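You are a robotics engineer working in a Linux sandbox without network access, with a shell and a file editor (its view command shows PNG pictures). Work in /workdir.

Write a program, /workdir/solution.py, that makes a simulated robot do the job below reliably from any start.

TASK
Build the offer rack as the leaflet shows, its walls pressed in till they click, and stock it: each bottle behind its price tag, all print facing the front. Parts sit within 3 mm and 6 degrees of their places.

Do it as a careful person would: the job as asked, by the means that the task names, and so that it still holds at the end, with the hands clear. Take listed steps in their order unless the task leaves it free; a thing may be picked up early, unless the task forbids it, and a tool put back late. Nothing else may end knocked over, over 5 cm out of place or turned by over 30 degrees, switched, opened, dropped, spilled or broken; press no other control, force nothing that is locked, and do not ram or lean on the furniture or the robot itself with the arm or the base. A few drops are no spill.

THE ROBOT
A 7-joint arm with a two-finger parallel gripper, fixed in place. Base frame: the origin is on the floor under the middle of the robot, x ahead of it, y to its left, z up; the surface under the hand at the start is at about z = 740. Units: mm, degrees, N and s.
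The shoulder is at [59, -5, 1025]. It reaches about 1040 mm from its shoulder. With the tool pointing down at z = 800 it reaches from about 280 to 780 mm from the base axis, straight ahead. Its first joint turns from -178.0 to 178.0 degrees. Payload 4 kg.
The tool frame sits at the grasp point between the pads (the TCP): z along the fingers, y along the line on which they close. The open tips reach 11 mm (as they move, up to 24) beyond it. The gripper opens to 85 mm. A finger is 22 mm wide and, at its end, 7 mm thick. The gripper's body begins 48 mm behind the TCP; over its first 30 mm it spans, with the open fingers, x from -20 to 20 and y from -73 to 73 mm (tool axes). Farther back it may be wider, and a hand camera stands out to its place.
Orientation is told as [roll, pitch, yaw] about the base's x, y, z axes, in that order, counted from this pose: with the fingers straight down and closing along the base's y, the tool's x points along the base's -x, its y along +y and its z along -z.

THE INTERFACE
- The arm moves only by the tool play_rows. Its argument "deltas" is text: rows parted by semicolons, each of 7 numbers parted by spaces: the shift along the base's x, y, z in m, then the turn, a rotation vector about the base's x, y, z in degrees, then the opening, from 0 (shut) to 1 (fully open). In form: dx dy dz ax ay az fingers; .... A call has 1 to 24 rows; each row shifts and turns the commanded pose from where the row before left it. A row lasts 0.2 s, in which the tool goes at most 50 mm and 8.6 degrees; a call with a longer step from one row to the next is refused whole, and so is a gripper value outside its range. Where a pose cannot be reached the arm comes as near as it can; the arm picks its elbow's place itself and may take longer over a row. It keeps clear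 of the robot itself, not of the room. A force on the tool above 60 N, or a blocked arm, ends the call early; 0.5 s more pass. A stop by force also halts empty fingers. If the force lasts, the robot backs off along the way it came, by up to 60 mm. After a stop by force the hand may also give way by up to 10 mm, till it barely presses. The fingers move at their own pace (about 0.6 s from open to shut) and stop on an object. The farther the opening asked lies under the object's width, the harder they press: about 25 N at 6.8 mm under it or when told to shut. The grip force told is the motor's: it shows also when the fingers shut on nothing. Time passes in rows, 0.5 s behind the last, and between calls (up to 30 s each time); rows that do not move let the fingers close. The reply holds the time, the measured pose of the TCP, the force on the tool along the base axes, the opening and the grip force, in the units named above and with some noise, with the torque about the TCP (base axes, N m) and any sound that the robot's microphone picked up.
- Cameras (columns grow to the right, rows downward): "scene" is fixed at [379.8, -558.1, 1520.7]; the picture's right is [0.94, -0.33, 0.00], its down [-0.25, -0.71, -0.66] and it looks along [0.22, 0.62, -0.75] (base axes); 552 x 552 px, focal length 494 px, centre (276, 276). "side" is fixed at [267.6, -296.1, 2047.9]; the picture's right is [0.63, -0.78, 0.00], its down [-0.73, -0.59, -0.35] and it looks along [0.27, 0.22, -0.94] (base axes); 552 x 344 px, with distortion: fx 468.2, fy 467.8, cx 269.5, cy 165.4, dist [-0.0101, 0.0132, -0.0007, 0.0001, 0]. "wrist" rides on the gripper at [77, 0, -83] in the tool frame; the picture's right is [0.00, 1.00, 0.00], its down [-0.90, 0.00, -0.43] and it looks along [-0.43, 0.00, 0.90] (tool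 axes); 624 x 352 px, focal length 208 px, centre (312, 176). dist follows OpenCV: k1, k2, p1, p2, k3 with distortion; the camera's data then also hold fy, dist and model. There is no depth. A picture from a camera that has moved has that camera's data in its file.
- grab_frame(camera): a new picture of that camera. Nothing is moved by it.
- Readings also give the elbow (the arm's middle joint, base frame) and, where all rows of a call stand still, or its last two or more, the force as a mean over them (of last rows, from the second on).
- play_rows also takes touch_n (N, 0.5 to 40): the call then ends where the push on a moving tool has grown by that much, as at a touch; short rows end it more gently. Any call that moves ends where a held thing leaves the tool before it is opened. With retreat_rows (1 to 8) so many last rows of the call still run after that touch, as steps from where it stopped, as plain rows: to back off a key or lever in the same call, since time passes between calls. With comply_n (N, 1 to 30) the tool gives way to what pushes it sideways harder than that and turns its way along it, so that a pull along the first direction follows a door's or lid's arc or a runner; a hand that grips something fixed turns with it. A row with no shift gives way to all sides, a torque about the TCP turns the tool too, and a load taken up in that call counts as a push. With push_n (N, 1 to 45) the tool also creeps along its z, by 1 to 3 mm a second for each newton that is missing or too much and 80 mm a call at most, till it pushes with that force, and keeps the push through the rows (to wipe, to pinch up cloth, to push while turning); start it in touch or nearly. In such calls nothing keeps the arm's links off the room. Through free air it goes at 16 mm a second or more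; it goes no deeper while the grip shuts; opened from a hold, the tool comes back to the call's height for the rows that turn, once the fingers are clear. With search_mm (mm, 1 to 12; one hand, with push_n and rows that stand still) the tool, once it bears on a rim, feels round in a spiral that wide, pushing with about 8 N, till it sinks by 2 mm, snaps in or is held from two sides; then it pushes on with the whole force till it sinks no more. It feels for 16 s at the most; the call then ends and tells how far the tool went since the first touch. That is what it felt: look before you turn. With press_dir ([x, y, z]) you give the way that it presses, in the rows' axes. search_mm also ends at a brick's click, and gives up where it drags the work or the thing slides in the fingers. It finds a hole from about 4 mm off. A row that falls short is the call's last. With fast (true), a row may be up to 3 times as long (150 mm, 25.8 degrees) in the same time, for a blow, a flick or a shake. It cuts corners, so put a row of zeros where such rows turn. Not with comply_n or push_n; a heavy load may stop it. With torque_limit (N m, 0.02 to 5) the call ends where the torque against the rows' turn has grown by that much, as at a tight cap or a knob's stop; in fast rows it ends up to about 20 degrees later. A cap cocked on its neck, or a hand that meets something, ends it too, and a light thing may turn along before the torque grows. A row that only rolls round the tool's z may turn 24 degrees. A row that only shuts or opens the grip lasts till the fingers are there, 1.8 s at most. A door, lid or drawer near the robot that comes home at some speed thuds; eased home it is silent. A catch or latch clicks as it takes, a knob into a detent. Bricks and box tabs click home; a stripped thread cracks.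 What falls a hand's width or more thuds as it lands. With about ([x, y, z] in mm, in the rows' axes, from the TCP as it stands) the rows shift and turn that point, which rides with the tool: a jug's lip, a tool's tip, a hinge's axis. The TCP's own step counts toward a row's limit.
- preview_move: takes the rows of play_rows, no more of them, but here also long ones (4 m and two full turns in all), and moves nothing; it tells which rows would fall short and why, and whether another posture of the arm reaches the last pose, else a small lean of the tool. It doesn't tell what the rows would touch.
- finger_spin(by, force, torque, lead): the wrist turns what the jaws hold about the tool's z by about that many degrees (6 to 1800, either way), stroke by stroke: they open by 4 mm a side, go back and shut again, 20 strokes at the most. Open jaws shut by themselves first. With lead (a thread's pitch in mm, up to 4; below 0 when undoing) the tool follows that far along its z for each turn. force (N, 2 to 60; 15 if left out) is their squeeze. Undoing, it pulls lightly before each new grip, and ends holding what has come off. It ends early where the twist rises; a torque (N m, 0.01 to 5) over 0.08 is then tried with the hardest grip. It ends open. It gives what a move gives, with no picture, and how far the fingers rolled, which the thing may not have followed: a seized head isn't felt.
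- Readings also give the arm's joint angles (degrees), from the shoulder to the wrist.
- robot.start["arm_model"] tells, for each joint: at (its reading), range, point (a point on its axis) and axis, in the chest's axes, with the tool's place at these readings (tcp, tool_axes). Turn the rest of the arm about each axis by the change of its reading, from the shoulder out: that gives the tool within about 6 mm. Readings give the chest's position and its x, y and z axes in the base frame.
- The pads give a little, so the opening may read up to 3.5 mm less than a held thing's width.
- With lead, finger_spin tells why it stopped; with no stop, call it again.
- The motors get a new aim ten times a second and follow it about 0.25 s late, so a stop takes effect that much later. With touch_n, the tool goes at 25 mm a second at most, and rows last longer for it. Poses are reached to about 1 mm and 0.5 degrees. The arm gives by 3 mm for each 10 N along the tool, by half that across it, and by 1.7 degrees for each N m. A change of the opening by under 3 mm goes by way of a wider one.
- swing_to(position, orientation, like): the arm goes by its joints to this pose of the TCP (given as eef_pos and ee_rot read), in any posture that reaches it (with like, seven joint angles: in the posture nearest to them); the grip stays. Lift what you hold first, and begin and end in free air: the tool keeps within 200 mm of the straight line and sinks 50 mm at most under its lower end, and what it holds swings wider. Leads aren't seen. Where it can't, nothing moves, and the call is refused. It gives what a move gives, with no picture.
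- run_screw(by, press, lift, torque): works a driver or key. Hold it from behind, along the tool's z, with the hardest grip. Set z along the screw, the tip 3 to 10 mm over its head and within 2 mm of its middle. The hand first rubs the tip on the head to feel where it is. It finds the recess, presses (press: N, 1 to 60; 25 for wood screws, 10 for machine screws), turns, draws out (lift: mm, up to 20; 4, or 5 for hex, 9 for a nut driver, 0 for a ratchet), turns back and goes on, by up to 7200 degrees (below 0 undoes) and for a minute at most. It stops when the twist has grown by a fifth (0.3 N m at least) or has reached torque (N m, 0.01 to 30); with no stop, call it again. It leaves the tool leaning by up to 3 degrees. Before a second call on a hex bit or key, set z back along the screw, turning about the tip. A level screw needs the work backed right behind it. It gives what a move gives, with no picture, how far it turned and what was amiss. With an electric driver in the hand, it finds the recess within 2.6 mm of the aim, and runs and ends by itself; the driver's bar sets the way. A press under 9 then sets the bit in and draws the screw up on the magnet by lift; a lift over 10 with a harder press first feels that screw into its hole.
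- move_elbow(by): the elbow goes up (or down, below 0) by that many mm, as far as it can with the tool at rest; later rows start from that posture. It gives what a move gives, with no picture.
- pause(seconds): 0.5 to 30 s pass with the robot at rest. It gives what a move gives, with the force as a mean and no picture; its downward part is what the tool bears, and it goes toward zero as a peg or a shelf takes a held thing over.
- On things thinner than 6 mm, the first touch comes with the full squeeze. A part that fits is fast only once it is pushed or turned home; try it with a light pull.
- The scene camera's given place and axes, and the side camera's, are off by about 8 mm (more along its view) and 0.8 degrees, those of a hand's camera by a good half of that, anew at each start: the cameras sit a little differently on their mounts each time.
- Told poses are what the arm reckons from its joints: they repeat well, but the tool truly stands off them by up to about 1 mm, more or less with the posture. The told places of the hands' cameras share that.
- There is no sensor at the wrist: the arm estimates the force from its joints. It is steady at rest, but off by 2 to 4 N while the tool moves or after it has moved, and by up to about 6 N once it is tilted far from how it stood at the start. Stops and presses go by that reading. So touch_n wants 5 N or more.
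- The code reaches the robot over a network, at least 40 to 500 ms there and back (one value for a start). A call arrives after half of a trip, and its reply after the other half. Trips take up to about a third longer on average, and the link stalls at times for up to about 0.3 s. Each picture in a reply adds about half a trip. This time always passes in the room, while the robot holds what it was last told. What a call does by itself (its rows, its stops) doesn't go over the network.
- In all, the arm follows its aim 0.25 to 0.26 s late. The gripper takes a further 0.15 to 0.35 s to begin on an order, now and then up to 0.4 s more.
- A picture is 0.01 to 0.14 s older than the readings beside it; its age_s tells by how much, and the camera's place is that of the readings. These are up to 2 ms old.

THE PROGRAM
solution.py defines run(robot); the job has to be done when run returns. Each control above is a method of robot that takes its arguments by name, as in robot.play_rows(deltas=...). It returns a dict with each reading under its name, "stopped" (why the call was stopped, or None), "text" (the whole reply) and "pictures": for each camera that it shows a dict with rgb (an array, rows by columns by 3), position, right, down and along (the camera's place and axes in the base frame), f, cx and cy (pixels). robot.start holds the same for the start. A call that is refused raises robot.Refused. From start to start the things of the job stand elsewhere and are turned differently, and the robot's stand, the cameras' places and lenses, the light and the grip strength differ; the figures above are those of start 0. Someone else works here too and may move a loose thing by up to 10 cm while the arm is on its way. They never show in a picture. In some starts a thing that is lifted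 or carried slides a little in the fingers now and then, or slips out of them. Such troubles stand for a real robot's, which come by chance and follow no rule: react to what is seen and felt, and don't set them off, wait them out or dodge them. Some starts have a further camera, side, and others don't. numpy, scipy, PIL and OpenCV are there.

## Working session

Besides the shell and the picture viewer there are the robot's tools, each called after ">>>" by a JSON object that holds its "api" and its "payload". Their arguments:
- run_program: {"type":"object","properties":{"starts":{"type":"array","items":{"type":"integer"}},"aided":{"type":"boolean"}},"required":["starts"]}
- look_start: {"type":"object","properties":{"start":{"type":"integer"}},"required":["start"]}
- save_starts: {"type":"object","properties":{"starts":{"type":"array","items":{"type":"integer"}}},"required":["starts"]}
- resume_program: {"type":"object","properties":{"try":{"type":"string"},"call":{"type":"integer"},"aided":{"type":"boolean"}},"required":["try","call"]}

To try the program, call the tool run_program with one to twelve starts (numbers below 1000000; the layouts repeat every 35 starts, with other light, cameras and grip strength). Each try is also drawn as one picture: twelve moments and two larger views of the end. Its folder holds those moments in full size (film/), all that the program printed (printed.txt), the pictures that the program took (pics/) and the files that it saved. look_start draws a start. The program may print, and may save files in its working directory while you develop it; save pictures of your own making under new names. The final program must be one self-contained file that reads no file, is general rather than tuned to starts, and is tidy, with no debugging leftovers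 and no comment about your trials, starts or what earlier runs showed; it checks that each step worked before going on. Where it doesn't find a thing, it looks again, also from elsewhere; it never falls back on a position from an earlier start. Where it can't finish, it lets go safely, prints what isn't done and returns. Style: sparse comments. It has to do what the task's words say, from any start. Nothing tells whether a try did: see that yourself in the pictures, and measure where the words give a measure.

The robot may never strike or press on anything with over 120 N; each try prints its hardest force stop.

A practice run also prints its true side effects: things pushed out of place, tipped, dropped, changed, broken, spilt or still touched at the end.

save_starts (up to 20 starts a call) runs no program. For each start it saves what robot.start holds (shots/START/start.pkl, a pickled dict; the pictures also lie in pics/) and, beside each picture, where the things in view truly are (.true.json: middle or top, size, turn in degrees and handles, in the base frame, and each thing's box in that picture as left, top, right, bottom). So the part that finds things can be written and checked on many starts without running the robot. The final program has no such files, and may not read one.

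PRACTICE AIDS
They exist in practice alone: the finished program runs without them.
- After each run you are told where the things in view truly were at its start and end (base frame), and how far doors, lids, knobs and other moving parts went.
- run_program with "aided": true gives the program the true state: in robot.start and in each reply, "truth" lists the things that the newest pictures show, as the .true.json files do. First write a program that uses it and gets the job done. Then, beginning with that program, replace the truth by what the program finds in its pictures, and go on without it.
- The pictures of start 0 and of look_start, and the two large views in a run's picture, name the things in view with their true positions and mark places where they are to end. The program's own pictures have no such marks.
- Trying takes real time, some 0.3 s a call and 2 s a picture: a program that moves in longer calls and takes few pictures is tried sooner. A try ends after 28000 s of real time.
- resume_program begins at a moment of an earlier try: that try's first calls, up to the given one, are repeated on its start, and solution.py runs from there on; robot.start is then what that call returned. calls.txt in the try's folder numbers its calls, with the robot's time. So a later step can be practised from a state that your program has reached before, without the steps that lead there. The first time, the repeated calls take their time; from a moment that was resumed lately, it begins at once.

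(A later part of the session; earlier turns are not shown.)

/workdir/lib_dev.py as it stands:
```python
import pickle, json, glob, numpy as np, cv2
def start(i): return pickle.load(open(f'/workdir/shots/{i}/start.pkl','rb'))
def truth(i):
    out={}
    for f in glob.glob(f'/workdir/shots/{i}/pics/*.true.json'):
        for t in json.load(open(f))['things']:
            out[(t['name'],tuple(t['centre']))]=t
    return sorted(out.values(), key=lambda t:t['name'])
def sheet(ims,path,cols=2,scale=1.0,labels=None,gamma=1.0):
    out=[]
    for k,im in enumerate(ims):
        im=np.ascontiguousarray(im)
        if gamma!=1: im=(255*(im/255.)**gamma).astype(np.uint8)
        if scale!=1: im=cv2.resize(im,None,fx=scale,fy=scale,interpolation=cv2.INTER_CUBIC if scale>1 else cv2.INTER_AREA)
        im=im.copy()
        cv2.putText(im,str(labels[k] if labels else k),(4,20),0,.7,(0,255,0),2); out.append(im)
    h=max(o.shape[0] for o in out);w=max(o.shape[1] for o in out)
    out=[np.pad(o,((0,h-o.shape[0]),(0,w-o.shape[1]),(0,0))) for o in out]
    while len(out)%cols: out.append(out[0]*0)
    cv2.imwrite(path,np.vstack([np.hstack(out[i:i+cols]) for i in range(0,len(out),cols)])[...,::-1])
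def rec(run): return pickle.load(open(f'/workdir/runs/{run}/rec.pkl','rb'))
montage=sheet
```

```bash
cd /workdir && cat dev/fake.py | head -70; sed -n 1,100p src/d3_world.py; sed -n 168,263p src/d3_world.py
```

```text
"""Kinematic stand-in: runs Job over the saved layouts without the simulator."""
import sys,time,pickle,traceback; sys.path.insert(0,'/workdir')
import lib_dev
for n in('a_geometry','b_shapes','c_kin','d1_view','d2_fit','d3_world','e_plan','f_arm','g_job'):
    f=f'/workdir/src/{n}.py';exec(compile(open(f).read(),f,'exec'))
KIND={'rack plinth':PLINTH,'red header board':HEADER,'blue front fence':FENCE,'grey divider':DIVIDER,'brown price tag':IRON_TAG,'purple price tag':LUTEIN_TAG,'small iron bottle':IRON,'small lutein bottle':LUTEIN,'leaflet':LEAFLET}
def tpose(t):
    p=flat(*t['centre'][:2],t['yaw']+(90 if 'div' in t['name'] else 0),TABLE)
    return p@flat(0,-96.5,0,0) if t['name']=='leaflet' else p
Real=World
CLUT=next(s for s in pickle.load(open('/workdir/runs/013_start101/snap.pkl','rb')) if s['kind']=='confirm')['clutter'].astype(float);CLUT=CLUT[(CLUT[:,1]<-100)&(CLUT[:,0]>300)]
class World(Real):
    def load(s,T):
        s.things=[Thing(KIND[t['name']],tpose(t)) for t in T if t['name'] in KIND and not(t['name']=='leaflet' and t['centre'][1]<-300)]
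        s.plinth=next(t for t in s.things if t.shape is PLINTH);s.x0=min(t.pose.p[0] for t in s.things)-40;s.y0=s.plinth.pose.p[1]
        ys=[t.pose.p[1] for t in s.things if t.shape is not LEAFLET];s.y0=(max(ys)+min(ys))/2+370;s.x0-=10
        s.table=Thing(Table(np.array([(s.x0+a,b,TABLE) for a in(0,730) for b in(-650,s.y0)])),HERE)
        s.clutter=CLUT+(s.x0-254,s.y0-592,0);s.top=s.table.shape.distance(GROUND-10*UP)<-1
        free=cKDTree(s.clutter[:,:2]).query(GROUND[...,:2])[0]>5
        s.room=CELL*cv2.distanceTransform(np.uint8(s.top&free),cv2.DIST_L2,5)
    def view(s,*a): return None
    def find_all(s,views):
        if not s.things: s.load(s.T)
        return []
    def calibrate(s,views): pass
    def vanished(s,*a): return []
    def track(s,*a): return True
    track_rack=turn_by_label=track
class Robot:
    class Refused(Exception): pass
    def __init__(s,st):
        s.start=st;s.q=np.array(st['joint angles'],float);s.pose=Arm(s).pose;s.gap=85;s.t=0;s.pics=0;s.bad=0
    def rep(s):
        return {'eef_pos':s.pose.p,'ee_rot':Rotation.from_matrix(s.pose.R@TOOL_DOWN).as_euler('xyz',degrees=True),'joint angles':s.q,'finger_gap':max(s.gap,s.job.arm.width or 0),'stopped':None,'force':[0,0,0],'heard':'snap'}
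    risk=0;high=0
    def expose(s,pose,dt):
        a=s.job.arm
        if a.part:
            skin=(pose@a.hold.inverse()).apply(a.part.shape.skin);h=max(0,skin[:,2].min()-TABLE);s.risk+=dt*5*(h/42+25*np.exp(min(-s.job.world.table.shape.inland(skin.mean(0))/(55+.1*h if isinstance(a.part.shape,Bottle) else 18+.2*h),.7)))
    def play_rows(s,deltas,**k):
        for r in deltas.split(';'):
            v=np.array(r.split(),float);s.pose=s.pose.stepped(np.r_[v[:3]*1000,v[3:6]]);s.gap=v[6]*85;s.t+=.2
            if not k: s.expose(s.pose,.2)
            if not np.isfinite(postures(s.pose)[1].min()): s.bad+=1
            else: s.q=nearest_posture(s.pose,s.q)
        s.t+=.8
        return s.rep()
    def swing_to(s,position,orientation,like):
        if s.job.arm.part: s.job.notes.append(f'SWING {s.job.arm.part.shape.name[:6]} {position[2]:.0f}')
        for q in np.linspace(s.q,like,10): s.expose(forward(q)[0],(1+abs(np.array(like)-s.q).max()/20)/10)
        s.pose=Pose(np.array(position),Rotation.from_euler('xyz',orientation,degrees=True).as_matrix()@TOOL_DOWN);s.t+=1+abs(np.array(like)-s.q).max()/20;s.q=np.array(like)
        return s.rep()
    def grab_frame(s,camera): s.pics+=1;return {'pictures':{'wrist':None}}
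def make(i):
    r=Robot(lib_dev.start(i));job=r.job=Job(r);job.world.T=lib_dev.truth(i);arm=job.arm;job.notes=[]
    oa=arm.approach
    arm.approach=lambda goal,stages,force,away=UP: oa(goal,[max(d,0) for d in stages],force,away)
    arm.holding=lambda w: True;arm.empty=lambda w: False
    ot,os_,ov=job.take,job.stand,job.views_from
    def take(part,pick,views):
        if pick.cost>4: job.notes.append(f'{part.shape.name[:6]} pick {pick.cost:.0f}')
        if len(views)<2: job.notes.append(f'{part.shape.name[:6]} views {len(views)}')
        ot(part,pick,views)
    def stand(*a): job.notes.append('stand '+arm.part.shape.name[:6]);os_(*a)
    otr=job.travel
    def travel(*a):
        try: otr(*a)
        except Mishap as e: job.notes.append(f'[{e} {traceback.extract_stack()[-2].name}]');raise
    job.take,job.stand,job.travel=take,stand,travel
    return job,r


# ---------------------------------------------------------------- what stands where

CELL = 6.0
GROUND = np.dstack([*np.mgrid[200:1250:CELL, -650:900:CELL], np.full((175, 259), TABLE)])
STOCK = Counter({HEADER: 1, LUTEIN: 2, IRON: 2, FENCE: 1, DIVIDER: 3, LUTEIN_TAG: 1, IRON_TAG: 1})
SURE, LIKELY, PRESENT = 0.55, 0.38, 0.3


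def cells_under(points):
    return tuple(np.clip((points[..., k] - GROUND[0, 0, k]) / CELL + 0.5, 0, GROUND.shape[k] - 1).astype(int) for k in (0, 1))


def table_top(views):
    """The table, and which cells of the ground it covers."""
    wood = np.zeros(GROUND.shape[:2])
    for view in views:
        row, column, clear = view.index(*view.project(GROUND))
        wood += clear * view.odds[WOOD, row, column]
    wood = cv2.morphologyEx(np.uint8(wood > 0.8), cv2.MORPH_OPEN, np.ones((3, 3)))
    _, pieces, stats, _ = cv2.connectedComponentsWithStats(wood)
    outline = cv2.convexHull(cv2.findNonZero(np.uint8(pieces == 1 + stats[1:, cv2.CC_STAT_AREA].argmax())))
    outline = cv2.approxPolyDP(outline, 1, True)
    table = Thing(Table(GROUND[outline[:, 0, 1], outline[:, 0, 0]]), HERE)
    return table, cv2.fillConvexPoly(np.zeros_like(wood), outline, 1) > 0


def sightings(shape, backdrops, table, limit):
    """Points over the table where several views show the shape's colour and nothing known has it."""
    heights = np.array([5, 17, 30, 45, 62, 82, 104, 150.0])
    points = GROUND[table] + heights[:, None, None] * UP
    votes, seen = np.zeros((2, *points.shape[:2]))
    for backdrop in backdrops:
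        view = backdrop.view
        known = backdrop.known[shape.colour]
        colour = view.odds[shape.colour] * ~known
        pixels, depth = view.project(points)
        row, column, clear = view.index(pixels, depth)
        clear &= (backdrop.depth[row // 2, column // 2] > depth - 3) & ~known[row, column]
        votes += clear * cv2.dilate(colour, np.ones((5, 5)))[row, column]
        seen += clear
    votes /= seen + 1.5
    best, level = np.zeros((2, *table.shape))
    best[table], level[table] = votes.max(0), heights[votes.argmax(0)]
    own, wide = (cv2.GaussianBlur(best, (0, 0), shape.radius / CELL * share) for share in (0.25, 1.0))
    best = (best > 0.42) * (1 + best + own - wide)
    while best.any() and limit:
        cell = np.unravel_index(best.argmax(), best.shape)
        yield GROUND[cell] + level[cell] * UP
        best[np.linalg.norm(GROUND - GROUND[cell], axis=2) < 0.55 * shape.radius + 12] = 0
        limit -= 1


def scatter(shape, point, rest, number):
    """Random poses that put a patch of the shape's colour at the point, or over it if it is to rest so."""
    points, _, paints = shape.patches
    if rest:
        R = rot(2, RANDOM.uniform(0, 360, number)) @ rest.R
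    else:
        R = Rotation.from_quat(RANDOM.normal(size=(number, 4))).as_matrix()
    p = point - np.einsum("nij,nj->ni", R, RANDOM.choice(points[paints == shape.colour], number))
    if rest:
        p[:, 2] = rest.p[2]
    return Pose(p, R)


def clutter(backdrops, things, table):
    """The height to which each cell is taken by something unknown. The blur round known things does not count."""
    halos, maps = [(cKDTree(thing.skin), 11 if thing.shape is LEAFLET else 22) for thing in things], []
    for backdrop in backdrops:
        odds = backdrop.view.odds[:, ::2, ::2]
        free = odds[WOOD] + odds[FLOOR] + (backdrop.paint > WOOD) * np.take_along_axis(odds, backdrop.paint[None], 0)[0]
        rim = cv2.morphologyEx(np.uint8(backdrop.paint + 1), cv2.MORPH_GRADIENT, np.ones((3, 3))) > 0
        maps.append((cv2.erode(free, np.ones((2, 2))), rim))
    height = np.zeros(table.shape)
    for z in range(4, 290, 12):
        cells = cv2.dilate(np.uint8(height >= z - 24), np.ones((3, 3))).astype(bool) & table if z > 24 else table
        points = GROUND[cells] + z * UP
        taken, seen = np.zeros((2, len(points)))
        for backdrop, (free, rim) in zip(backdrops, maps):
            pixels, depth = backdrop.view.project(points)
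            row, column, clear = backdrop.view.index(pixels, depth)
            at = row // 2, column // 2
            clear &= (backdrop.depth[at] > depth + 2) & ~rim[at]
            taken += clear * (1 - free[at])
            seen += clear
        taken = taken > 0.62 * seen + 0.6
        for skin, width in halos:
            taken[taken] = skin.query(points[taken], distance_upper_bound=width)[0] > width
        height[cells] = np.where(taken, z + 8, height[cells])
    return height


class World:
    def __init__(self):
        self.things, self.fumbles, self.blanks = [], [], []
        self.plinth = self.tint = self.mount = self.table = self.top = None
        self.clutter = np.zeros((1, 3))
        self.room = np.zeros(GROUND.shape[:2])
        return view

    # ------------------------------------------------------------ finding

    def supports(self, point):
        """The levels on which something seen at this point may rest."""
        levels = [TABLE]
        for thing in self.things:
            if thing is self.plinth and self.over_rack(point, 15):
                levels += [TABLE + PLINTH_TOP, TABLE + SEAT]
            elif isinstance(thing.shape, Bottle) and thing.upright and np.hypot(*(thing.pose.p - point)[:2]) < 70:
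                levels += [thing.pose.p[2] + Bottle.height]
        return levels

    def around_plinth(self, radius):
        return np.linalg.norm(GROUND - self.plinth.pose.p, axis=2) < radius

    def find(self, shape, views, guesses=(), levels=None, area=True):
        """The likeliest further thing of this shape in the views, or None. One that has stayed put is favoured."""
        backdrops = self.backdrops(views)
        sure, thing = self.best_fit(shape, backdrops, [guess.pose for guess in guesses if not guess.askew], LEVEL)
        sure += 0.15 * (sure > LIKELY) + 0.15 * (sure > 0.15 and not levels and self.over_rack(thing.middle))
        if sure < 0.75:
            points = list(sightings(shape, backdrops, self.top & area, 20))
            starts = [scatter(shape, point, rest.raised(level), 1500 if shape.radius > 100 else 500)
                      for point in points for rest, level in product(shape.rests(), levels or self.supports(point))]
            sure, thing = max((sure, thing), self.best_fit(shape, backdrops, starts, LEVEL), key=FIRST)
        if sure < SURE and not levels:
            starts = [scatter(shape, point, None, 3000) for point in points]
            starts += [guess.pose for guess in (*guesses, thing) if guess]
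            sure_askew, askew = self.best_fit(shape, backdrops, starts, FREE)
            if sure_askew > sure + 0.08:
                sure, thing = sure_askew, askew
        return thing if sure > LIKELY else None

    def best_fit(self, shape, backdrops, starts, freedom):
        middle, views = shape.height / 2 * UP, [backdrop.view for backdrop in backdrops]
        freedom = freedom * np.repeat([max(shape.radius / 60, 0.6), 1], 3)
        rough = [search(shape.patches, backdrops, start, freedom, (7, 4), middle) for start in starts]
        rough = [Thing(shape, pose, askew=freedom.all()) for score, pose in rough if score > 0]
        rough.sort(key=lambda thing: -quality(backdrops, thing))
        fits, tried = [(0, None)], []
        for thing in rough:
            if len(tried) < 10 and not any(thing.pose.near(other, 8, 20) for other in tried):
                tried.append(thing.pose)
                spreads = (6, 4, 3, 2, 1.2) if freedom.all() else (3, 1.5)
                thing.pose = search(shape.patches, backdrops, thing.pose, freedom, spreads, middle)[1]
                refine(views, [thing], self.scene(), 4 * freedom)
                fits.append((quality(backdrops, thing) - 0.3 * (self.is_decoy(thing) or not self.could_be(thing)), thing))
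        return max(fits, key=FIRST)

    def could_be(self, thing, *skip):
        """It rests on something and reaches into nothing."""
        skin = thing.skin
        gaps = {other: other.shape.gap(other.pose.local(skin)) for other in self.others(*skip)}
        gaps[self.table] = thing.pose.apply(thing.shape.corners)[:, 2].min() - TABLE
        rests = self.plinth not in gaps or any(gap < 7 for other, gap in gaps.items() if other.shape not in (LEAFLET, HEADER))
        return rests and min(gaps.values()) > -6 and self.table.shape.inland(thing.middle) > 6

    def find_plinth(self, views, seated):
        """The plinth's pose, or None. While it is bare, only its pockets tell it from a sheet, and its front."""
        shape, found = Rack(seated) if seated else PLINTH, []
        if self.plinth:
            before = Thing(shape, self.plinth.pose)
            seen, _, wood = self.tally(views, before)
            moved = wood > 0.03 * seen and self.find(shape, views, [before], [TABLE], self.around_plinth(200))
            found += [moved] if moved else [before] * bool(wood < 0.2 * seen)
        else:
            for _ in range(2):
                self.things += filter(None, [self.find(shape, views, levels=[TABLE])])
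            found, self.things = self.things, []
        if seated or not found:
            return found[0].pose if found else None
        turned = [Thing(PLINTH, thing.pose @ flat(0, 0, turn, 0)) for thing in found for turn in (0, 90, 180, 270)]
        for way in turned:
            refine(views, [way], self.scene(), 4 * LEVEL)
        backdrops, before = self.backdrops(views), self.plinth.pose if self.plinth else HERE
        return max(turned, key=lambda way: pocket_contrast(backdrops, way) + 0.5 * way.pose.near(before, 200, 45)).pose

    def find_parts(self, views, before):
        """Find the loose parts, given those known before; returns the shapes of which one is missing."""
        missing = list((STOCK - Counter(thing.shape for thing in self.seated)).elements())
        self.things += [replace(thing, place=None) for thing in before]
        self.things = self.others(*(thing for thing in self.loose if not self.has_stayed(views, thing)))
        stayed = self.loose
        # What bears or hides a part may be known only the second time round.
        for shape in missing + list(STOCK):
            if shape in missing:
                old = next((thing for thing in stayed if thing.shape is shape and thing in self.things), None)
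                self.things = self.others(old)
                guesses = [old] if old else [thing for thing in before if thing.shape is shape]
                if thing := self.find(shape, views, guesses, area=self.around_plinth(580)) or old and replace(old):
                    self.things.append(thing)
                    missing.remove(shape)
        return missing
```

```bash
cd /workdir; md5sum solution.py dev/clean_036.py; wc -l solution.py; ls runs | tail -15; ls runs/036_start422 runs/036_start422/pics; cat runs/036_start422/calls.txt; free -m; cat dev/vc.py
```

```text
e37bccddbbd047d2c3b6a520e77ebb01  solution.py
e37bccddbbd047d2c3b6a520e77ebb01  dev/clean_036.py
2581 solution.py
035_start403
035_start408
035_start409
036_start412
036_start413
036_start414
036_start415
036_start416
036_start417
036_start418
036_start419
036_start420
036_start421
036_start422
036_start423
runs/036_start422:
calls.txt
film
film.png
pics
printed.txt
solution.py

runs/036_start422/pics:
000_scene.json
000_scene.png
000_side.json
000_side.png
000_wrist.json
000_wrist.png
002_wrist.json
002_wrist.png
004_wrist.json
004_wrist.png
007_wrist.json
007_wrist.png
010_wrist.json
010_wrist.png
012_wrist.json
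012_wrist.png
014_wrist.json
014_wrist.png
017_wrist.json
017_wrist.png
020_wrist.json
020_wrist.png
023_wrist.json
023_wrist.png
025_wrist.json
025_wrist.png
1 1.6 s swing_to
2 1.7 s grab_frame
3 4.0 s swing_to
4 4.0 s grab_frame
5 7.9 s swing_to
6 8.0 s grab_frame
7 16.5 s swing_to
8 16.5 s grab_frame
9 18.7 s swing_to
10 18.7 s grab_frame
11 20.7 s swing_to
12 20.7 s grab_frame
13 42.9 s swing_to
14 42.9 s grab_frame
15 48.5 s swing_to
16 48.6 s grab_frame
17 58.1 s swing_to
18 58.2 s grab_frame
19 62.0 s swing_to
20 62.1 s grab_frame
               total        used        free      shared  buff/cache   available
Mem:            3984         373        3533          13         328        3611
Swap:              0           0           0
"""Loads the present sources and the snapshots of a dev run."""
import sys,os,time,functools; sys.path.insert(0,'/workdir')
from lib_dev import *
for n in('a_geometry','b_shapes','c_kin','d1_view','d2_fit','d3_world','e_plan','f_arm','g_job'):
    f=f'/workdir/src/{n}.py';exec(compile(open(f).read(),f,'exec'))
np.set_printoptions(suppress=True,linewidth=170,precision=2)
KIND={'rack plinth':PLINTH,'red header board':HEADER,'blue front fence':FENCE,'grey divider':DIVIDER,'brown price tag':IRON_TAG,'purple price tag':LUTEIN_TAG,'small iron bottle':IRON,'small lutein bottle':LUTEIN,'leaflet':LEAFLET}
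NAMED={s.name:s for s in KIND.values()}
def tpose(t):
    p=flat(*t['centre'][:2],t['yaw']+(90 if 'div' in t['name'] else 0),t['centre'][2]-t['size'][2]/2)
    return p@flat(0,-96.5,0,0) if t['name']=='leaflet' else p
@functools.lru_cache(2)
def load(run): return [pickle.load(open(f'/workdir/runs/{run}/{n}.pkl','rb')) for n in('rec2','snap')]
def scene(run,s):
    REC=load(run)[0];P=lambda p:p and Pose(*p);w=World()
    w.things=[Thing(NAMED[n],P(p),P(pl),a) for n,p,pl,a in s['things']]
    w.plinth=next((t for t in w.things if t.shape is PLINTH),None)
    if s['table'] is not None: w.table=Thing(Table(s['table']),HERE)
    w.top,w.mount,w.tint,w.clutter,w.room=s['top'],P(s['mount']),s['tint'],s['clutter'],s['room']
    views=[]
    for k,tool,gap in s['views']:
        r=REC[k][1];pic=r['pictures']['wrist'];v=w.view(dict(pic,rgb=cv2.imdecode(pic['rgb'],1)),P(tool),gap);v.truth=r.get('truth',[]);views.append(v)
    pick=lambda k:None if k is None else w.things[k]
    return w,views,pick(s['thing']),pick(s['held'])
def at(run,call): return scene(run,next(s for s in load(run)[1] if s['call']>=call))
def true_of(views,th):
    c=[t for v in views[::-1] for t in v.truth if KIND.get(t['name']) is th.shape]
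    return min(c,key=lambda t:np.linalg.norm(t['centre']-th.middle),default=None)
def err(views,th):
    t=true_of(views,th)
    if t is None: return 'unseen'
    tilt=np.degrees(np.arccos(np.clip(th.pose.R[2,2],-1,1)))
    return f"{th.shape.name[:9]} e{(th.middle-t['centre']).round(1).tolist()} yaw {wrap(th.pose.yaw-tpose(t).yaw,th.shape.period):.1f} tilt {tilt:.0f}/{t['tilt']}{' askew' if th.askew else ''}"
COL=np.array([(200,160,110),(70,35,10),(255,255,255),(230,20,20),(80,200,255),(70,70,80),(150,50,230),(255,230,0),(0,200,0),(0,0,0)],'u1')
def overlay(V,things,extra=None):
    d,p,o=V.render(things);im=(255*(V.rgb/255)**.7).astype('u1');o2=np.kron(o,np.ones((2,2),'i1'))
    im[cv2.morphologyEx((o2+1).astype('u1'),cv2.MORPH_GRADIENT,np.ones((2,2)))>0]=(0,255,0)
    if extra is not None:
        u,z=V.project(extra);r,c,ok=V.index(u,z);im[r[ok],c[ok]]=(255,0,255)
    return im
def paints(V): return COL[V.odds.argmax(0)]
def show(ims,cols=2,scale=1.0):
    if os.path.exists('/tmp/a.png'): os.remove('/tmp/a.png')
    montage(ims,'/tmp/a.png',cols,scale)
```

```bash
cd /workdir; cat src/g_job.py | head -330
```

```text
# ---------------------------------------------------------------- the job

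# Survey poses: distance and bearing from the base, height, turn about the tool, outward tilt.
SURVEY = ((450, 17, 1060, -28, 0), (450, 48, 1060, -28, 0), (450, -14, 1060, -28, 0),
          (690, -6, 1070, 180, 12), (690, 18, 1070, 180, 12), (690, 42, 1070, 180, 12))
WIDER_SURVEY = ((600, 60, 1060, -90, 0), (600, 32, 1060, -90, 0), (600, 4, 1060, -90, 0),
                (520, -28, 1060, -90, 0), (400, 0, 1040, 180, -8), (400, 38, 1040, 180, -8))
TRIES = 44
RELATCH = "relatch"


def survey_pose(distance, heading, height, turn, tilt):
    return Pose(rot(2, heading) @ (distance, 0, height), rot(2, heading) @ rot(1, -tilt) @ rot(2, turn) @ TOOL_DOWN)


def poses_over_plinth(world):
    """The plinth seen with the hand turned four ways tells how the camera sits on its mount."""
    middle = world.plinth.pose.p
    frame, route = flat(*middle[:2], bearing(middle)), Route(world, 85)
    for turn, x, y in ((180, -40, -50), (90, 0, -10), (-90, -80, 20), (-25, -30, 60)):
        poses = (frame @ Pose(np.array([x - tilt, y, height]), rot(1, -tilt) @ rot(2, turn) @ TOOL_DOWN)
                 for height, tilt in product((170, 215, 260), (8, 25, -10)))
        yield from islice((pose for pose in poses if posture(pose)[0] < 4 and route.clearance(pose) > 30), 1)


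class Job:
    def __init__(self, robot):
        self.robot, self.arm, self.world = robot, Arm(robot), World()
        self.lost, self.calibrated, self.doubts, self.alarms = True, False, [], []
        self.tries, self.placings, self.misses = Counter(), Counter(), defaultdict(lambda: np.zeros(3))
        self.pressings = Counter()

    def travel(self, goal, then=None):
        self.arm.travel(goal, self.world, then)

    # ------------------------------------------------------------ looking

    def look(self):
        reply = self.robot.grab_frame(camera="wrist")
        self.arm.listen(reply)
        return self.world.view(reply["pictures"]["wrist"], self.arm.pose, self.arm.opening)

    def views_from(self, poses):
        for pose in poses:
            try:
                self.travel(pose)
            except Mishap:
                continue
            self.arm.grip(85)
            yield self.look()

    def survey(self):
        """Find everything from high up, and from further places if something is missing."""
        world = self.world
        views = self.doubts + list(self.views_from(survey_pose(*place) for place in SURVEY))
        if not views or world.find_all(views):
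            views += self.views_from(survey_pose(*place) for place in WIDER_SURVEY)
            if not views or PLINTH in world.find_all(views):
                raise Mishap("the plinth was not found")
        if not self.calibrated:
            views += self.views_from(poses_over_plinth(world))
            world.calibrate(views)
            world.find_all(views)
            self.calibrated = True

    def confirm(self, views, thing):
        """Measure the thing afresh, and make sure that nothing else in sight has been moved."""
        world = self.world
        gone = world.vanished(views[-1:], self.arm.part)
        if world.over_rack(thing.middle) and not world.track_rack(views):
            gone.append(world.plinth)
        if thing is not world.plinth and not world.track(views, thing):
            gone.append(thing)
        for lost in gone:
            # An alarm that two surveys have not borne out is not heeded again.
            if sum(shape is lost.shape and np.linalg.norm(point - lost.middle) < 10 for shape, point in self.alarms) < 2:
                self.alarms.append((lost.shape, lost.middle))
                self.doubts = self.doubts[-1:] + views[-1:] * (self.arm.part is None)
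                raise Mishap(f"the {lost.shape.name} is not where it was")

    def examine(self, thing, near):
        """Measure a thing from two sides, a fallen or dim one from three, and from more till a label has been read."""
        views = []
        for view in self.views_from(islice(viewpoints(self.world, thing, near), 5)):
            views.append(view)
            if len(views) >= (2 if thing.upright and not self.world.in_shade(thing) else 3):
                self.confirm(views, thing)
                if self.world.turn_by_label(views, thing):
                    break
        return views

    # ------------------------------------------------------------ handling

    def take(self, part, pick, views):
        """Close the fingers on the part."""
        arm, planned = self.arm, part.pose
        away = UP if part.upright else -pick.entry.R[:, 2]
        arm.grip(pick.gap)
        self.travel(pick.entry.shifted(HOVER * away), pick.closing)
        self.confirm(views + [self.look()], part)
        entry, closing = (part.pose @ planned.inverse() @ pose for pose in (pick.entry, pick.closing))
        if not arm.near(entry.shifted(HOVER * away), 8, 10):
            raise Mishap(f"the {part.shape.name} has shifted")
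        self.doubts = []
        arm.go(entry.shifted(HOVER * away))
        stages, force = ((15, -5), 5) if pick.by_foot else ((15, 0), 9)
        if arm.approach(entry, stages, force, away) > 5:
            arm.withdraw(HOVER, away)
            raise Mishap(f"the fingers met something above the {part.shape.name}")
        if pick.closing is not pick.entry:
            arm.slide(closing, 6)
        width = pick.width or part.shape.width
        arm.grip(min(width + 7, pick.gap))
        arm.grip(0)
        if not arm.holding(width):
            arm.grip(pick.gap)
            arm.withdraw(HOVER, away)
            self.world.blanks += [part.middle] * (part.upright and not self.world.over_rack(part.middle))
            raise Mishap(f"the fingers missed the {part.shape.name}")
        hold = pick.hold @ Pose(closing.local(arm.pose.p) * (1, 0, 1), np.eye(3))
        arm.part, arm.hold, arm.width, arm.origin, part.askew = part, hold, width, part.pose, False

    def let_go(self, pose, gap, away=UP):
        arm = self.arm
        arm.part.pose, arm.part = pose, None
        arm.grip(gap)
        arm.withdraw(HOVER, away)

    def stand(self, rest, pedestal=None):
        """Stand the held part on the table or on a bottle's cap."""
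        arm, world = self.arm, self.world
        goal = rest @ arm.hold
        self.travel(goal.raised(30 if pedestal else HOVER), goal)
        if arm.approach(goal, (22, -35), 5) > arm.part.shape.bite + 2:
            world.clutter = np.vstack([world.clutter, rest.apply(arm.part.shape.skin)])
            arm.withdraw(20)
            raise Mishap(f"something is in the way of the {arm.part.shape.name}")
        self.let_go(rest, arm.width + 13, -goal.R[:, 2] if pedestal else UP)

    def drag(self, part, move):
        """Press on a lying part with the shut fingers and pull it along."""
        arm, touch = self.arm, move.pick.entry
        arm.grip(0)
        self.travel(touch.raised(HOVER), touch)
        self.doubts = []
        self.world.fumbles.append((part.middle, move.goal))
        arm.approach(touch, (10, -25), 5)
        arm.slide(arm.aim.shifted(move.stroke), 7, push_n=8, press_dir=[0, 0, -1])
        arm.aim, part.pose = arm.pose, move.goal
        arm.withdraw(HOVER)

    def carry_to(self, place):
        """Bring the held part over its place in the rack."""
        arm, world, shape = self.arm, self.world, self.arm.part.shape
        goal = world.plinth.pose @ place @ arm.hold
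        self.travel(waiting_pose(world, shape, goal), goal)
        self.confirm([self.look()], world.plinth)
        arm.go((world.plinth.pose @ place @ arm.hold).raised(shape.lift))

    def put(self, place):
        """Lower the held part into its place and let go of it there."""
        arm, part = self.arm, self.arm.part
        shape, pose = part.shape, self.world.plinth.pose @ place
        goal = pose @ arm.hold
        arm.clicked = False
        if isinstance(shape, Bottle):
            home = arm.approach(goal, (22, 6, -12), 6) < shape.bite + 1
        else:
            home = self.insert(goal, shape)
        if not home:
            arm.slide(goal.raised(shape.lift + SAG), 8)
            raise Mishap(f"the {shape.name} did not go into its place")
        self.let_go(pose, shape.release_gap)
        part.place = place if shape.clicks else None

    def insert(self, goal, shape):
        """Feel a foot into its pocket, and press a wall till it clicks; False if it does not go home."""
        arm, too_high = self.arm, FOOT + SAG + 5
        if shape is DIVIDER:
            # Its end must miss the top of the fence, so it keeps a little towards the header board.
            behind = goal.shifted(self.world.plinth.pose.R[:, 1])
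            height = arm.approach(behind, (FOOT + 34, FOOT + 16), 7)
            goal = height > too_high and self.dab(behind, height) or goal
        height = arm.approach(goal, (FOOT + 16, FOOT + 3, -6), 7)
        if arm.clicked or height > too_high:
            return arm.clicked
        within = height < FOOT / 2
        if not within and shape is HEADER:
            within = bool(self.dab(goal, height))
        if not (within or arm.clicked):
            within = "sank" in arm.press(14 if shape.clicks else 9, search_mm=4) or arm.pose.p[2] - goal.p[2] < FOOT / 2
        if not shape.clicks or arm.clicked:
            return within or arm.clicked
        for force in (14, 20, 26) if within else ():
            if not arm.clicked:
                arm.press(force)
        arm.press(2)
        return arm.clicked

    def dab(self, goal, rim):
        """The point near the aim at which the wall gets past the rim, or None. Rubbed about, it would only tilt."""
        arm = self.arm
        for radius, heading in product((1.8, 3.4), (90, 270, 0, 180, 45, 225, 135, 315)):
            spot = goal.shifted(self.world.plinth.pose.R @ rot(2, heading) @ (radius, 0, 0))
            arm.slide(goal.raised(rim + 7), 4)
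            if arm.approach(spot, (rim + 5, rim - 14), 7) < rim - 4.5 or arm.clicked:
                return spot
        return None

    def press_home(self, wall, tool):
        """Bear on a wall with the shut fingertips, in case it is the one that has come loose."""
        arm = self.arm
        arm.grip(0)
        self.travel((wall.pose @ tool).raised(30), wall.pose @ tool)
        self.confirm([self.look()], self.world.plinth)
        arm.go((wall.pose @ tool).raised(30))
        self.pressings[wall] += 1
        if -5 < arm.approach(wall.pose @ tool, (18, -8), 5) < FOOT:
            for force in (14, 22):
                if self.unlatched():
                    arm.press(force)
        arm.withdraw(HOVER)
        if not self.unlatched():
            self.pressings.clear()

    def put_away(self):
        """Free the hand: stand the part on bare table, or else put it back, or else down right here."""
        arm = self.arm
        for last_resort in (False, False, True):
            try:
                if arm.part:
                    self.stand(not last_resort and rest_for(self.world, arm.part, arm.hold)[1] or arm.origin)
            except Exception as mishap:
                print(mishap)
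        if arm.part:
            arm.approach(arm.aim, (-400,), 5)
            self.let_go(arm.part.pose, arm.width + 13)

    def shift_plinth(self):
        """Slide the plinth nearer if some place on it is beyond the arm."""
        arm, world = self.arm, self.world
        shift = plan_shift(world)
        if shift is None:
            return
        hold, gap, width, there = shift
        arm.grip(gap)
        self.travel((world.plinth.pose @ hold).raised(75), world.plinth.pose @ hold)
        self.confirm([self.look()], world.plinth)
        grip = world.plinth.pose @ hold
        arm.go(grip.raised(30))
        if arm.approach(grip, (12, 0), 8) < 3:
            arm.grip(0)
            if arm.holding(width):
                arm.slide(there @ hold, 5)
                world.move_rack(there)
            arm.grip(gap)
        arm.withdraw(75)
        self.confirm([self.look()], world.plinth)

    # ------------------------------------------------------------ the steps

    def choose(self, shape, place):
        """The part to work on, and the hand's likely pose at it. One that is under way comes first."""
        world = self.world
        parts = [thing for thing in world.loose if thing.shape is shape]
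        if not parts:
            self.tries[shape, place] += TRIES // 5
            raise Mishap(f"no {shape.name} was found")
        for part in parts:
            if world.over_rack(part.middle) or part.pose.p[2] > TABLE + 60:
                return part, self.arm.aim
        move, part = min(((plan_move(world, part, place), part) for part in parts), key=lambda option: option[0].cost)
        return part, move.pick.entry if move.pick else self.arm.aim

    def accept(self, part, placings):
        """Take a tag or bottle as done if it is seen in its place. Each correction allows it a little more."""
        if isinstance(part.shape, Bottle):
            part.place = self.world.place_near(part, min(1.6 + 0.12 * placings, 2.8), min(2.6 + 0.35 * placings, 5.4))
        elif not part.shape.clicks:
            part.place = self.world.place_near(part, 4, 8)
        return part.place

    def perform(self, part, move, views):
        arm, world = self.arm, self.world
        if not move.pick:
            self.doubts = views
            raise Mishap(f"the {part.shape.name} cannot be reached")
        world.fumbles.append((part.middle, move.pick.entry))
        if move.stroke is not None:
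            return self.drag(part, move)
        self.take(part, move.pick, views)
        world.fumbles.clear()
        if not move.nudge:
            arm.withdraw(HOVER)
            if not move.place:
                return self.stand(move.goal, move.pedestal)
            self.carry_to(move.place)
        elif not arm.resists_pull():
            arm.slide((world.plinth.pose @ move.place @ arm.hold).raised(max(6, part.pose.p[2] - move.goal.p[2])), 2, touch_n=8)
        self.put(move.place)

    def advance(self, shape, place):
        """Bring a part one move nearer to this place, or else clear the way for it."""
        world = self.world
        part, near = self.choose(shape, place)
        views = self.examine(part, near)
        if views and self.accept(part, self.placings[place]):
            return
        move = plan_move(world, part, place)
        if views and not move.pick and self.accept(part, TRIES):
            return
        if move.pedestal:
            self.examine(move.pedestal, move.pick.entry)
            move = plan_move(world, part, place)
        for thing, plan in clearings(world, part) if move.cost >= HOPELESS else ():
            if (clearing := plan()).cost < HOPELESS:
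                views = self.examine(thing, clearing.pick.entry)
                return self.perform(thing, plan(), views)
        if move.nudge and move.pick and isinstance(shape, Bottle):
            if self.placings[place] > 1:
                self.misses[place] += 0.7 * (world.plinth.pose.local(part.pose.p) - move.place.p) * (1, 1, 0)
            move = replace(move, place=move.place.shifted(-self.misses[place].clip(-2, 2)))
        self.perform(part, move, views)
        self.placings[place] += bool(move.place)

    def unlatched(self):
        return self.arm.latches < len(self.world.walls)
```

```bash
cd /workdir; cat src/f_arm.py; cat runs/036_start422/pics/002_wrist.json; ls -la --time-style=full-iso runs/036_start422 runs/036_start422/pics runs/036_start422/film | head -60; ls shots | head -50
```

```text
# ---------------------------------------------------------------- arm control


class Mishap(Exception):
    """A step did not go as planned; it may be tried again."""


class Arm:
    def __init__(self, robot):
        self.robot, self.reply = robot, robot.start
        self.aim, self.gap = self.pose, 85.0
        self.part = self.hold = self.width = self.origin = None
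        self.clicked, self.latches, self.popped_at = False, 0, self.pose.p

    @property
    def pose(self):
        turn = Rotation.from_euler("xyz", self.reply["ee_rot"], degrees=True).as_matrix()
        return Pose(np.array(self.reply["eef_pos"], float), turn @ TOOL_DOWN)

    @property
    def joints(self):
        return np.array(self.reply["joint angles"], float)

    @property
    def opening(self):
        return float(self.reply["finger_gap"])

    def empty(self, width):
        return self.opening <= max(1.2, width - 6)

    def holding(self, width):
        return not self.empty(width) and self.opening < width + 3

    def listen(self, reply):
        """Count the latches that hold: one snaps as it takes and pops as it lets go."""
        heard = str(reply.get("heard", ""))
        snaps, pops = heard.count("snap") + heard.count("click"), heard.count("pop")
        self.clicked |= snaps > 0
        self.latches += snaps - pops
        if pops:
            self.popped_at = self.pose.p
            print("a wall has popped out of its latch")

    def note(self, reply):
        self.reply, part = reply, self.part
        self.listen(reply)
        if reply["stopped"]:
            self.aim = self.pose
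        if part:
            part.pose = self.pose @ self.hold.inverse()
            if self.empty(self.width):
                self.part = None
                just_lifted = part.pose.near(self.origin, HOVER + 10, 10)
                part.pose = self.origin if just_lifted else flat(*part.pose.p[:2], part.pose.yaw)
                raise Mishap(f"the {part.shape.name} slipped out of the fingers")

    def rows(self, steps, **options):
        text = ";".join(" ".join(f"{v:.6f}" for v in (*step[:3] / 1000, *step[3:], self.gap / 85)) for step in steps)
        self.note(self.robot.play_rows(deltas=text, **options))
        return self.reply["stopped"]

    def still(self, rows=1, **options):
        return self.rows([np.zeros(6)] * rows, **options)

    def grip(self, gap):
        if abs(gap - self.gap) >= 3:
            self.gap = gap
            self.still()

    def follow(self, way, pace=36, **options):
        """Straight from pose to pose; returns why the arm stopped early, if it did."""
        steps = []
        for a, b in pairwise([self.aim, *way]):
            step = a.step_to(b)
            rows = int(max(np.linalg.norm(step[:3]) / pace, np.linalg.norm(step[3:]) / min(pace, 8))) + 1
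            steps += [step / rows] * rows
        for k in range(0, len(steps), 24):
            self.aim = reduce(Pose.stepped, steps[k:k + 24], self.aim)
            if self.rows(steps[k:k + 24], **options) or not self.near(self.aim, 12, 6):
                self.aim = self.pose
                return self.reply["stopped"] or "fell short"
        return None

    def slide(self, goal, pace=36, **options):
        return self.follow([goal], pace, **options)

    def near(self, goal, distance=2.0, angle=1.2):
        return self.pose.near(goal, distance, angle)

    def go(self, goal, pace=36):
        """Straight to the goal through free air."""
        for _ in range(3):
            stopped = self.slide(goal, pace)
            if self.near(goal):
                return
            self.aim = self.pose
            if stopped and np.linalg.norm(self.reply["force"]) > 15:
                break
        if not self.near(goal, 6, 4):
            raise Mishap("the arm fell short of its pose")

    def approach(self, goal, stages, force, away=UP):
        """Feel the way to the goal, making up for the arm's own error at each stage; returns how far off it ends."""
        error = np.zeros(3)
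        for distance in stages:
            if distance < (self.pose.p - goal.p) @ away - 2:
                if self.slide(goal.shifted(distance * away - error), 4, touch_n=force):
                    break
                error = self.pose.p - self.aim.p
                error = np.clip(error - away * (error @ away), -1.5, 1.5)
        return (self.pose.p - goal.p) @ away

    def press(self, force, **options):
        stopped = self.still(5, push_n=force, press_dir=[0, 0, -1], **options)
        self.aim = self.pose
        return stopped or ""

    def resists_pull(self):
        return bool(self.slide(self.aim.raised(6), 2, touch_n=8))

    def withdraw(self, by, away=UP):
        self.slide(self.aim.shifted(by * away), 14)
        self.aim = self.aim if self.near(self.aim) else self.pose

    def jump(self, goal, like):
        orientation = roll_pitch_yaw(goal.R @ TOOL_DOWN)
        reply = self.robot.swing_to(position=goal.p.tolist(), orientation=orientation, like=like.tolist())
        self.aim = goal
        self.note(reply)

    def swing(self, qa, qb, goal=None, depth=0):
        """By the joints from qa to qb, in shorter hops where the robot refuses a long one."""
        goal = goal or forward(qb)[0]
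        try:
            self.jump(goal, qb)
        except self.robot.Refused:
            if depth == 3:
                self.go(goal)
            else:
                self.swing(qa, (qa + qb) / 2, None, depth + 1)
                self.swing((qa + qb) / 2, qb, goal, depth + 1)

    def rise(self, route, goal, q_goal):
        """Go up till the swing is clear from the posture that the arm has truly taken; returns the rest of the way."""
        for _ in range(5):
            way = route.find(self.aim, self.joints, goal, q_goal)
            if way is None:
                break
            out, path, into = way
            for pose in out[1:]:
                self.go(pose)
            if not out[1:] or abs(self.joints - path[0]).max() < 8:
                return path, into
            if route.swing_clear(self.joints, path[1]):
                return [self.joints, *path[1:]], into
        raise Mishap("no clear way was found")

    def travel(self, goal, world, then=None):
        """To any pose by a clear way, in a posture that also suits the pose `then`."""
        cost, qs = posture(goal, then or goal)
        if not np.isfinite(cost):
            cost, qs = posture(goal)
        if not np.isfinite(cost):
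            raise Mishap("a pose is out of reach")
        route = Route(world, min(85.0, self.opening), self.part, self.hold)
        step = self.aim.step_to(goal)
        if (abs(qs[0] - self.joints).max() < 32 and np.linalg.norm(step[:2]) < 170
                and route.line_clear(self.aim, goal)):
            return self.go(goal)
        if way := self.part and route.carry(self.aim, self.joints, goal, qs[0]):
            if not self.follow(way) and self.near(goal, 10, 6):
                return self.go(goal)
            self.aim = self.pose
        path, into = self.rise(route, goal, qs[0])
        for k in range(1, len(path)):
            self.swing(path[k - 1], path[k], into[0] if k == len(path) - 1 else None)
        for pose in into:
            if not self.near(pose):
                self.go(pose)
{"position": [355.4, 145.2, 1143.6], "right": [0.1876, 0.9822, 0.0016], "down": [0.8863, -0.17, 0.4308], "along": [0.4234, -0.0794, -0.9025], "f": 207.6, "cx": 312.0, "cy": 176.0, "age_s": 0.038}runs/036_start422:
total 1216
drwxr-xr-x   4 agent agent    4096 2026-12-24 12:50:33.442609630 +0000 .
drwxr-xr-x 195 agent agent    4096 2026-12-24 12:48:15.246604579 +0000 ..
-rw-r--r--   1 agent agent     385 1970-01-01 00:00:00.000000000 +0000 calls.txt
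drwxr-xr-x   2 agent agent    4096 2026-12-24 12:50:33.178609620 +0000 film
-rw-r--r--   1 agent agent 1094415 1970-01-01 00:00:00.000000000 +0000 film.png
drwxr-xr-x   2 agent agent    4096 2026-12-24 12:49:30.108183436 +0000 pics
-rw-r--r--   1 agent agent       0 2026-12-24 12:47:31.070602965 +0000 printed.txt
-rw-r--r--   1 agent agent  126373 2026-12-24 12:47:30.529803184 +0000 solution.py

runs/036_start422/film:
total 2280
drwxr-xr-x 2 agent agent   4096 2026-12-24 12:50:33.178609620 +0000 .
drwxr-xr-x 4 agent agent   4096 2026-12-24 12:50:33.442609630 +0000 ..
-rw-r--r-- 1 agent agent 211449 1970-01-01 00:00:00.000000000 +0000 00_0s.png
-rw-r--r-- 1 agent agent 179256 1970-01-01 00:00:00.000000000 +0000 01_8s.png
-rw-r--r-- 1 agent agent 179256 1970-01-01 00:00:00.000000000 +0000 02_8s.png
-rw-r--r-- 1 agent agent 177616 1970-01-01 00:00:00.000000000 +0000 03_16s.png
-rw-r--r-- 1 agent agent 177616 1970-01-01 00:00:00.000000000 +0000 04_16s.png
-rw-r--r-- 1 agent agent 193542 1970-01-01 00:00:00.000000000 +0000 05_43s.png
-rw-r--r-- 1 agent agent 193542 1970-01-01 00:00:00.000000000 +0000 06_43s.png
-rw-r--r-- 1 agent agent 193523 1970-01-01 00:00:00.000000000 +0000 07_49s.png
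-rw-r--r-- 1 agent agent 193523 1970-01-01 00:00:00.000000000 +0000 08_49s.png
-rw-r--r-- 1 agent agent 193920 1970-01-01 00:00:00.000000000 +0000 09_58s.png
-rw-r--r-- 1 agent agent 193920 1970-01-01 00:00:00.000000000 +0000 10_58s.png
-rw-r--r-- 1 agent agent 209423 1970-01-01 00:00:00.000000000 +0000 11_62s.png

runs/036_start422/pics:
total 4640
drwxr-xr-x 2 agent agent   4096 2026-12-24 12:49:30.108183436 +0000 .
drwxr-xr-x 4 agent agent   4096 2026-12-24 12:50:33.442609630 +0000 ..
-rw-r--r-- 1 agent agent    197 1970-01-01 00:00:00.000000000 +0000 000_scene.json
-rw-r--r-- 1 agent agent 463032 1970-01-01 00:00:00.000000000 +0000 000_scene.png
-rw-r--r-- 1 agent agent    275 1970-01-01 00:00:00.000000000 +0000 000_side.json
-rw-r--r-- 1 agent agent 242426 1970-01-01 00:00:00.000000000 +0000 000_side.png
-rw-r--r-- 1 agent agent    194 1970-01-01 00:00:00.000000000 +0000 000_wrist.json
-rw-r--r-- 1 agent agent 356850 1970-01-01 00:00:00.000000000 +0000 000_wrist.png
-rw-r--r-- 1 agent agent    195 1970-01-01 00:00:00.000000000 +0000 002_wrist.json
-rw-r--r-- 1 agent agent 358181 1970-01-01 00:00:00.000000000 +0000 002_wrist.png
-rw-r--r-- 1 agent agent    192 1970-01-01 00:00:00.000000000 +0000 004_wrist.json
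-rw-r--r-- 1 agent agent 352595 1970-01-01 00:00:00.000000000 +0000 004_wrist.png
-rw-r--r-- 1 agent agent    197 1970-01-01 00:00:00.000000000 +0000 007_wrist.json
-rw-r--r-- 1 agent agent 369664 1970-01-01 00:00:00.000000000 +0000 007_wrist.png
-rw-r--r-- 1 agent agent    198 1970-01-01 00:00:00.000000000 +0000 010_wrist.json
-rw-r--r-- 1 agent agent 360955 1970-01-01 00:00:00.000000000 +0000 010_wrist.png
-rw-r--r-- 1 agent agent    198 1970-01-01 00:00:00.000000000 +0000 012_wrist.json
-rw-r--r-- 1 agent agent 361993 1970-01-01 00:00:00.000000000 +0000 012_wrist.png
-rw-r--r-- 1 agent agent    200 1970-01-01 00:00:00.000000000 +0000 014_wrist.json
-rw-r--r-- 1 agent agent 373420 1970-01-01 00:00:00.000000000 +0000 014_wrist.png
-rw-r--r-- 1 agent agent    201 1970-01-01 00:00:00.000000000 +0000 017_wrist.json
-rw-r--r-- 1 agent agent 350825 1970-01-01 00:00:00.000000000 +0000 017_wrist.png
-rw-r--r-- 1 agent agent    196 1970-01-01 00:00:00.000000000 +0000 020_wrist.json
-rw-r--r-- 1 agent agent 352159 1970-01-01 00:00:00.000000000 +0000 020_wrist.png
-rw-r--r-- 1 agent agent    196 1970-01-01 00:00:00.000000000 +0000 023_wrist.json
-rw-r--r-- 1 agent agent 357731 1970-01-01 00:00:00.000000000 +0000 023_wrist.png
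-rw-r--r-- 1 agent agent    193 1970-01-01 00:00:00.000000000 +0000 025_wrist.json
-rw-r--r-- 1 agent agent 353312 1970-01-01 00:00:00.000000000 +0000 025_wrist.png
0
1
10
11
12
13
14
15
16
17
18
19
2
20
21
22
23
24
25
26
27
28
29
3
30
31
32
33
34
4
5
6
7
8
9
```

>>> {"api": "save_starts", "payload": {"starts": [422]}}

```text
shots/422: start.pkl, pics/000_scene.true.json, pics/000_wrist.true.json, pics/000_side.true.json
```

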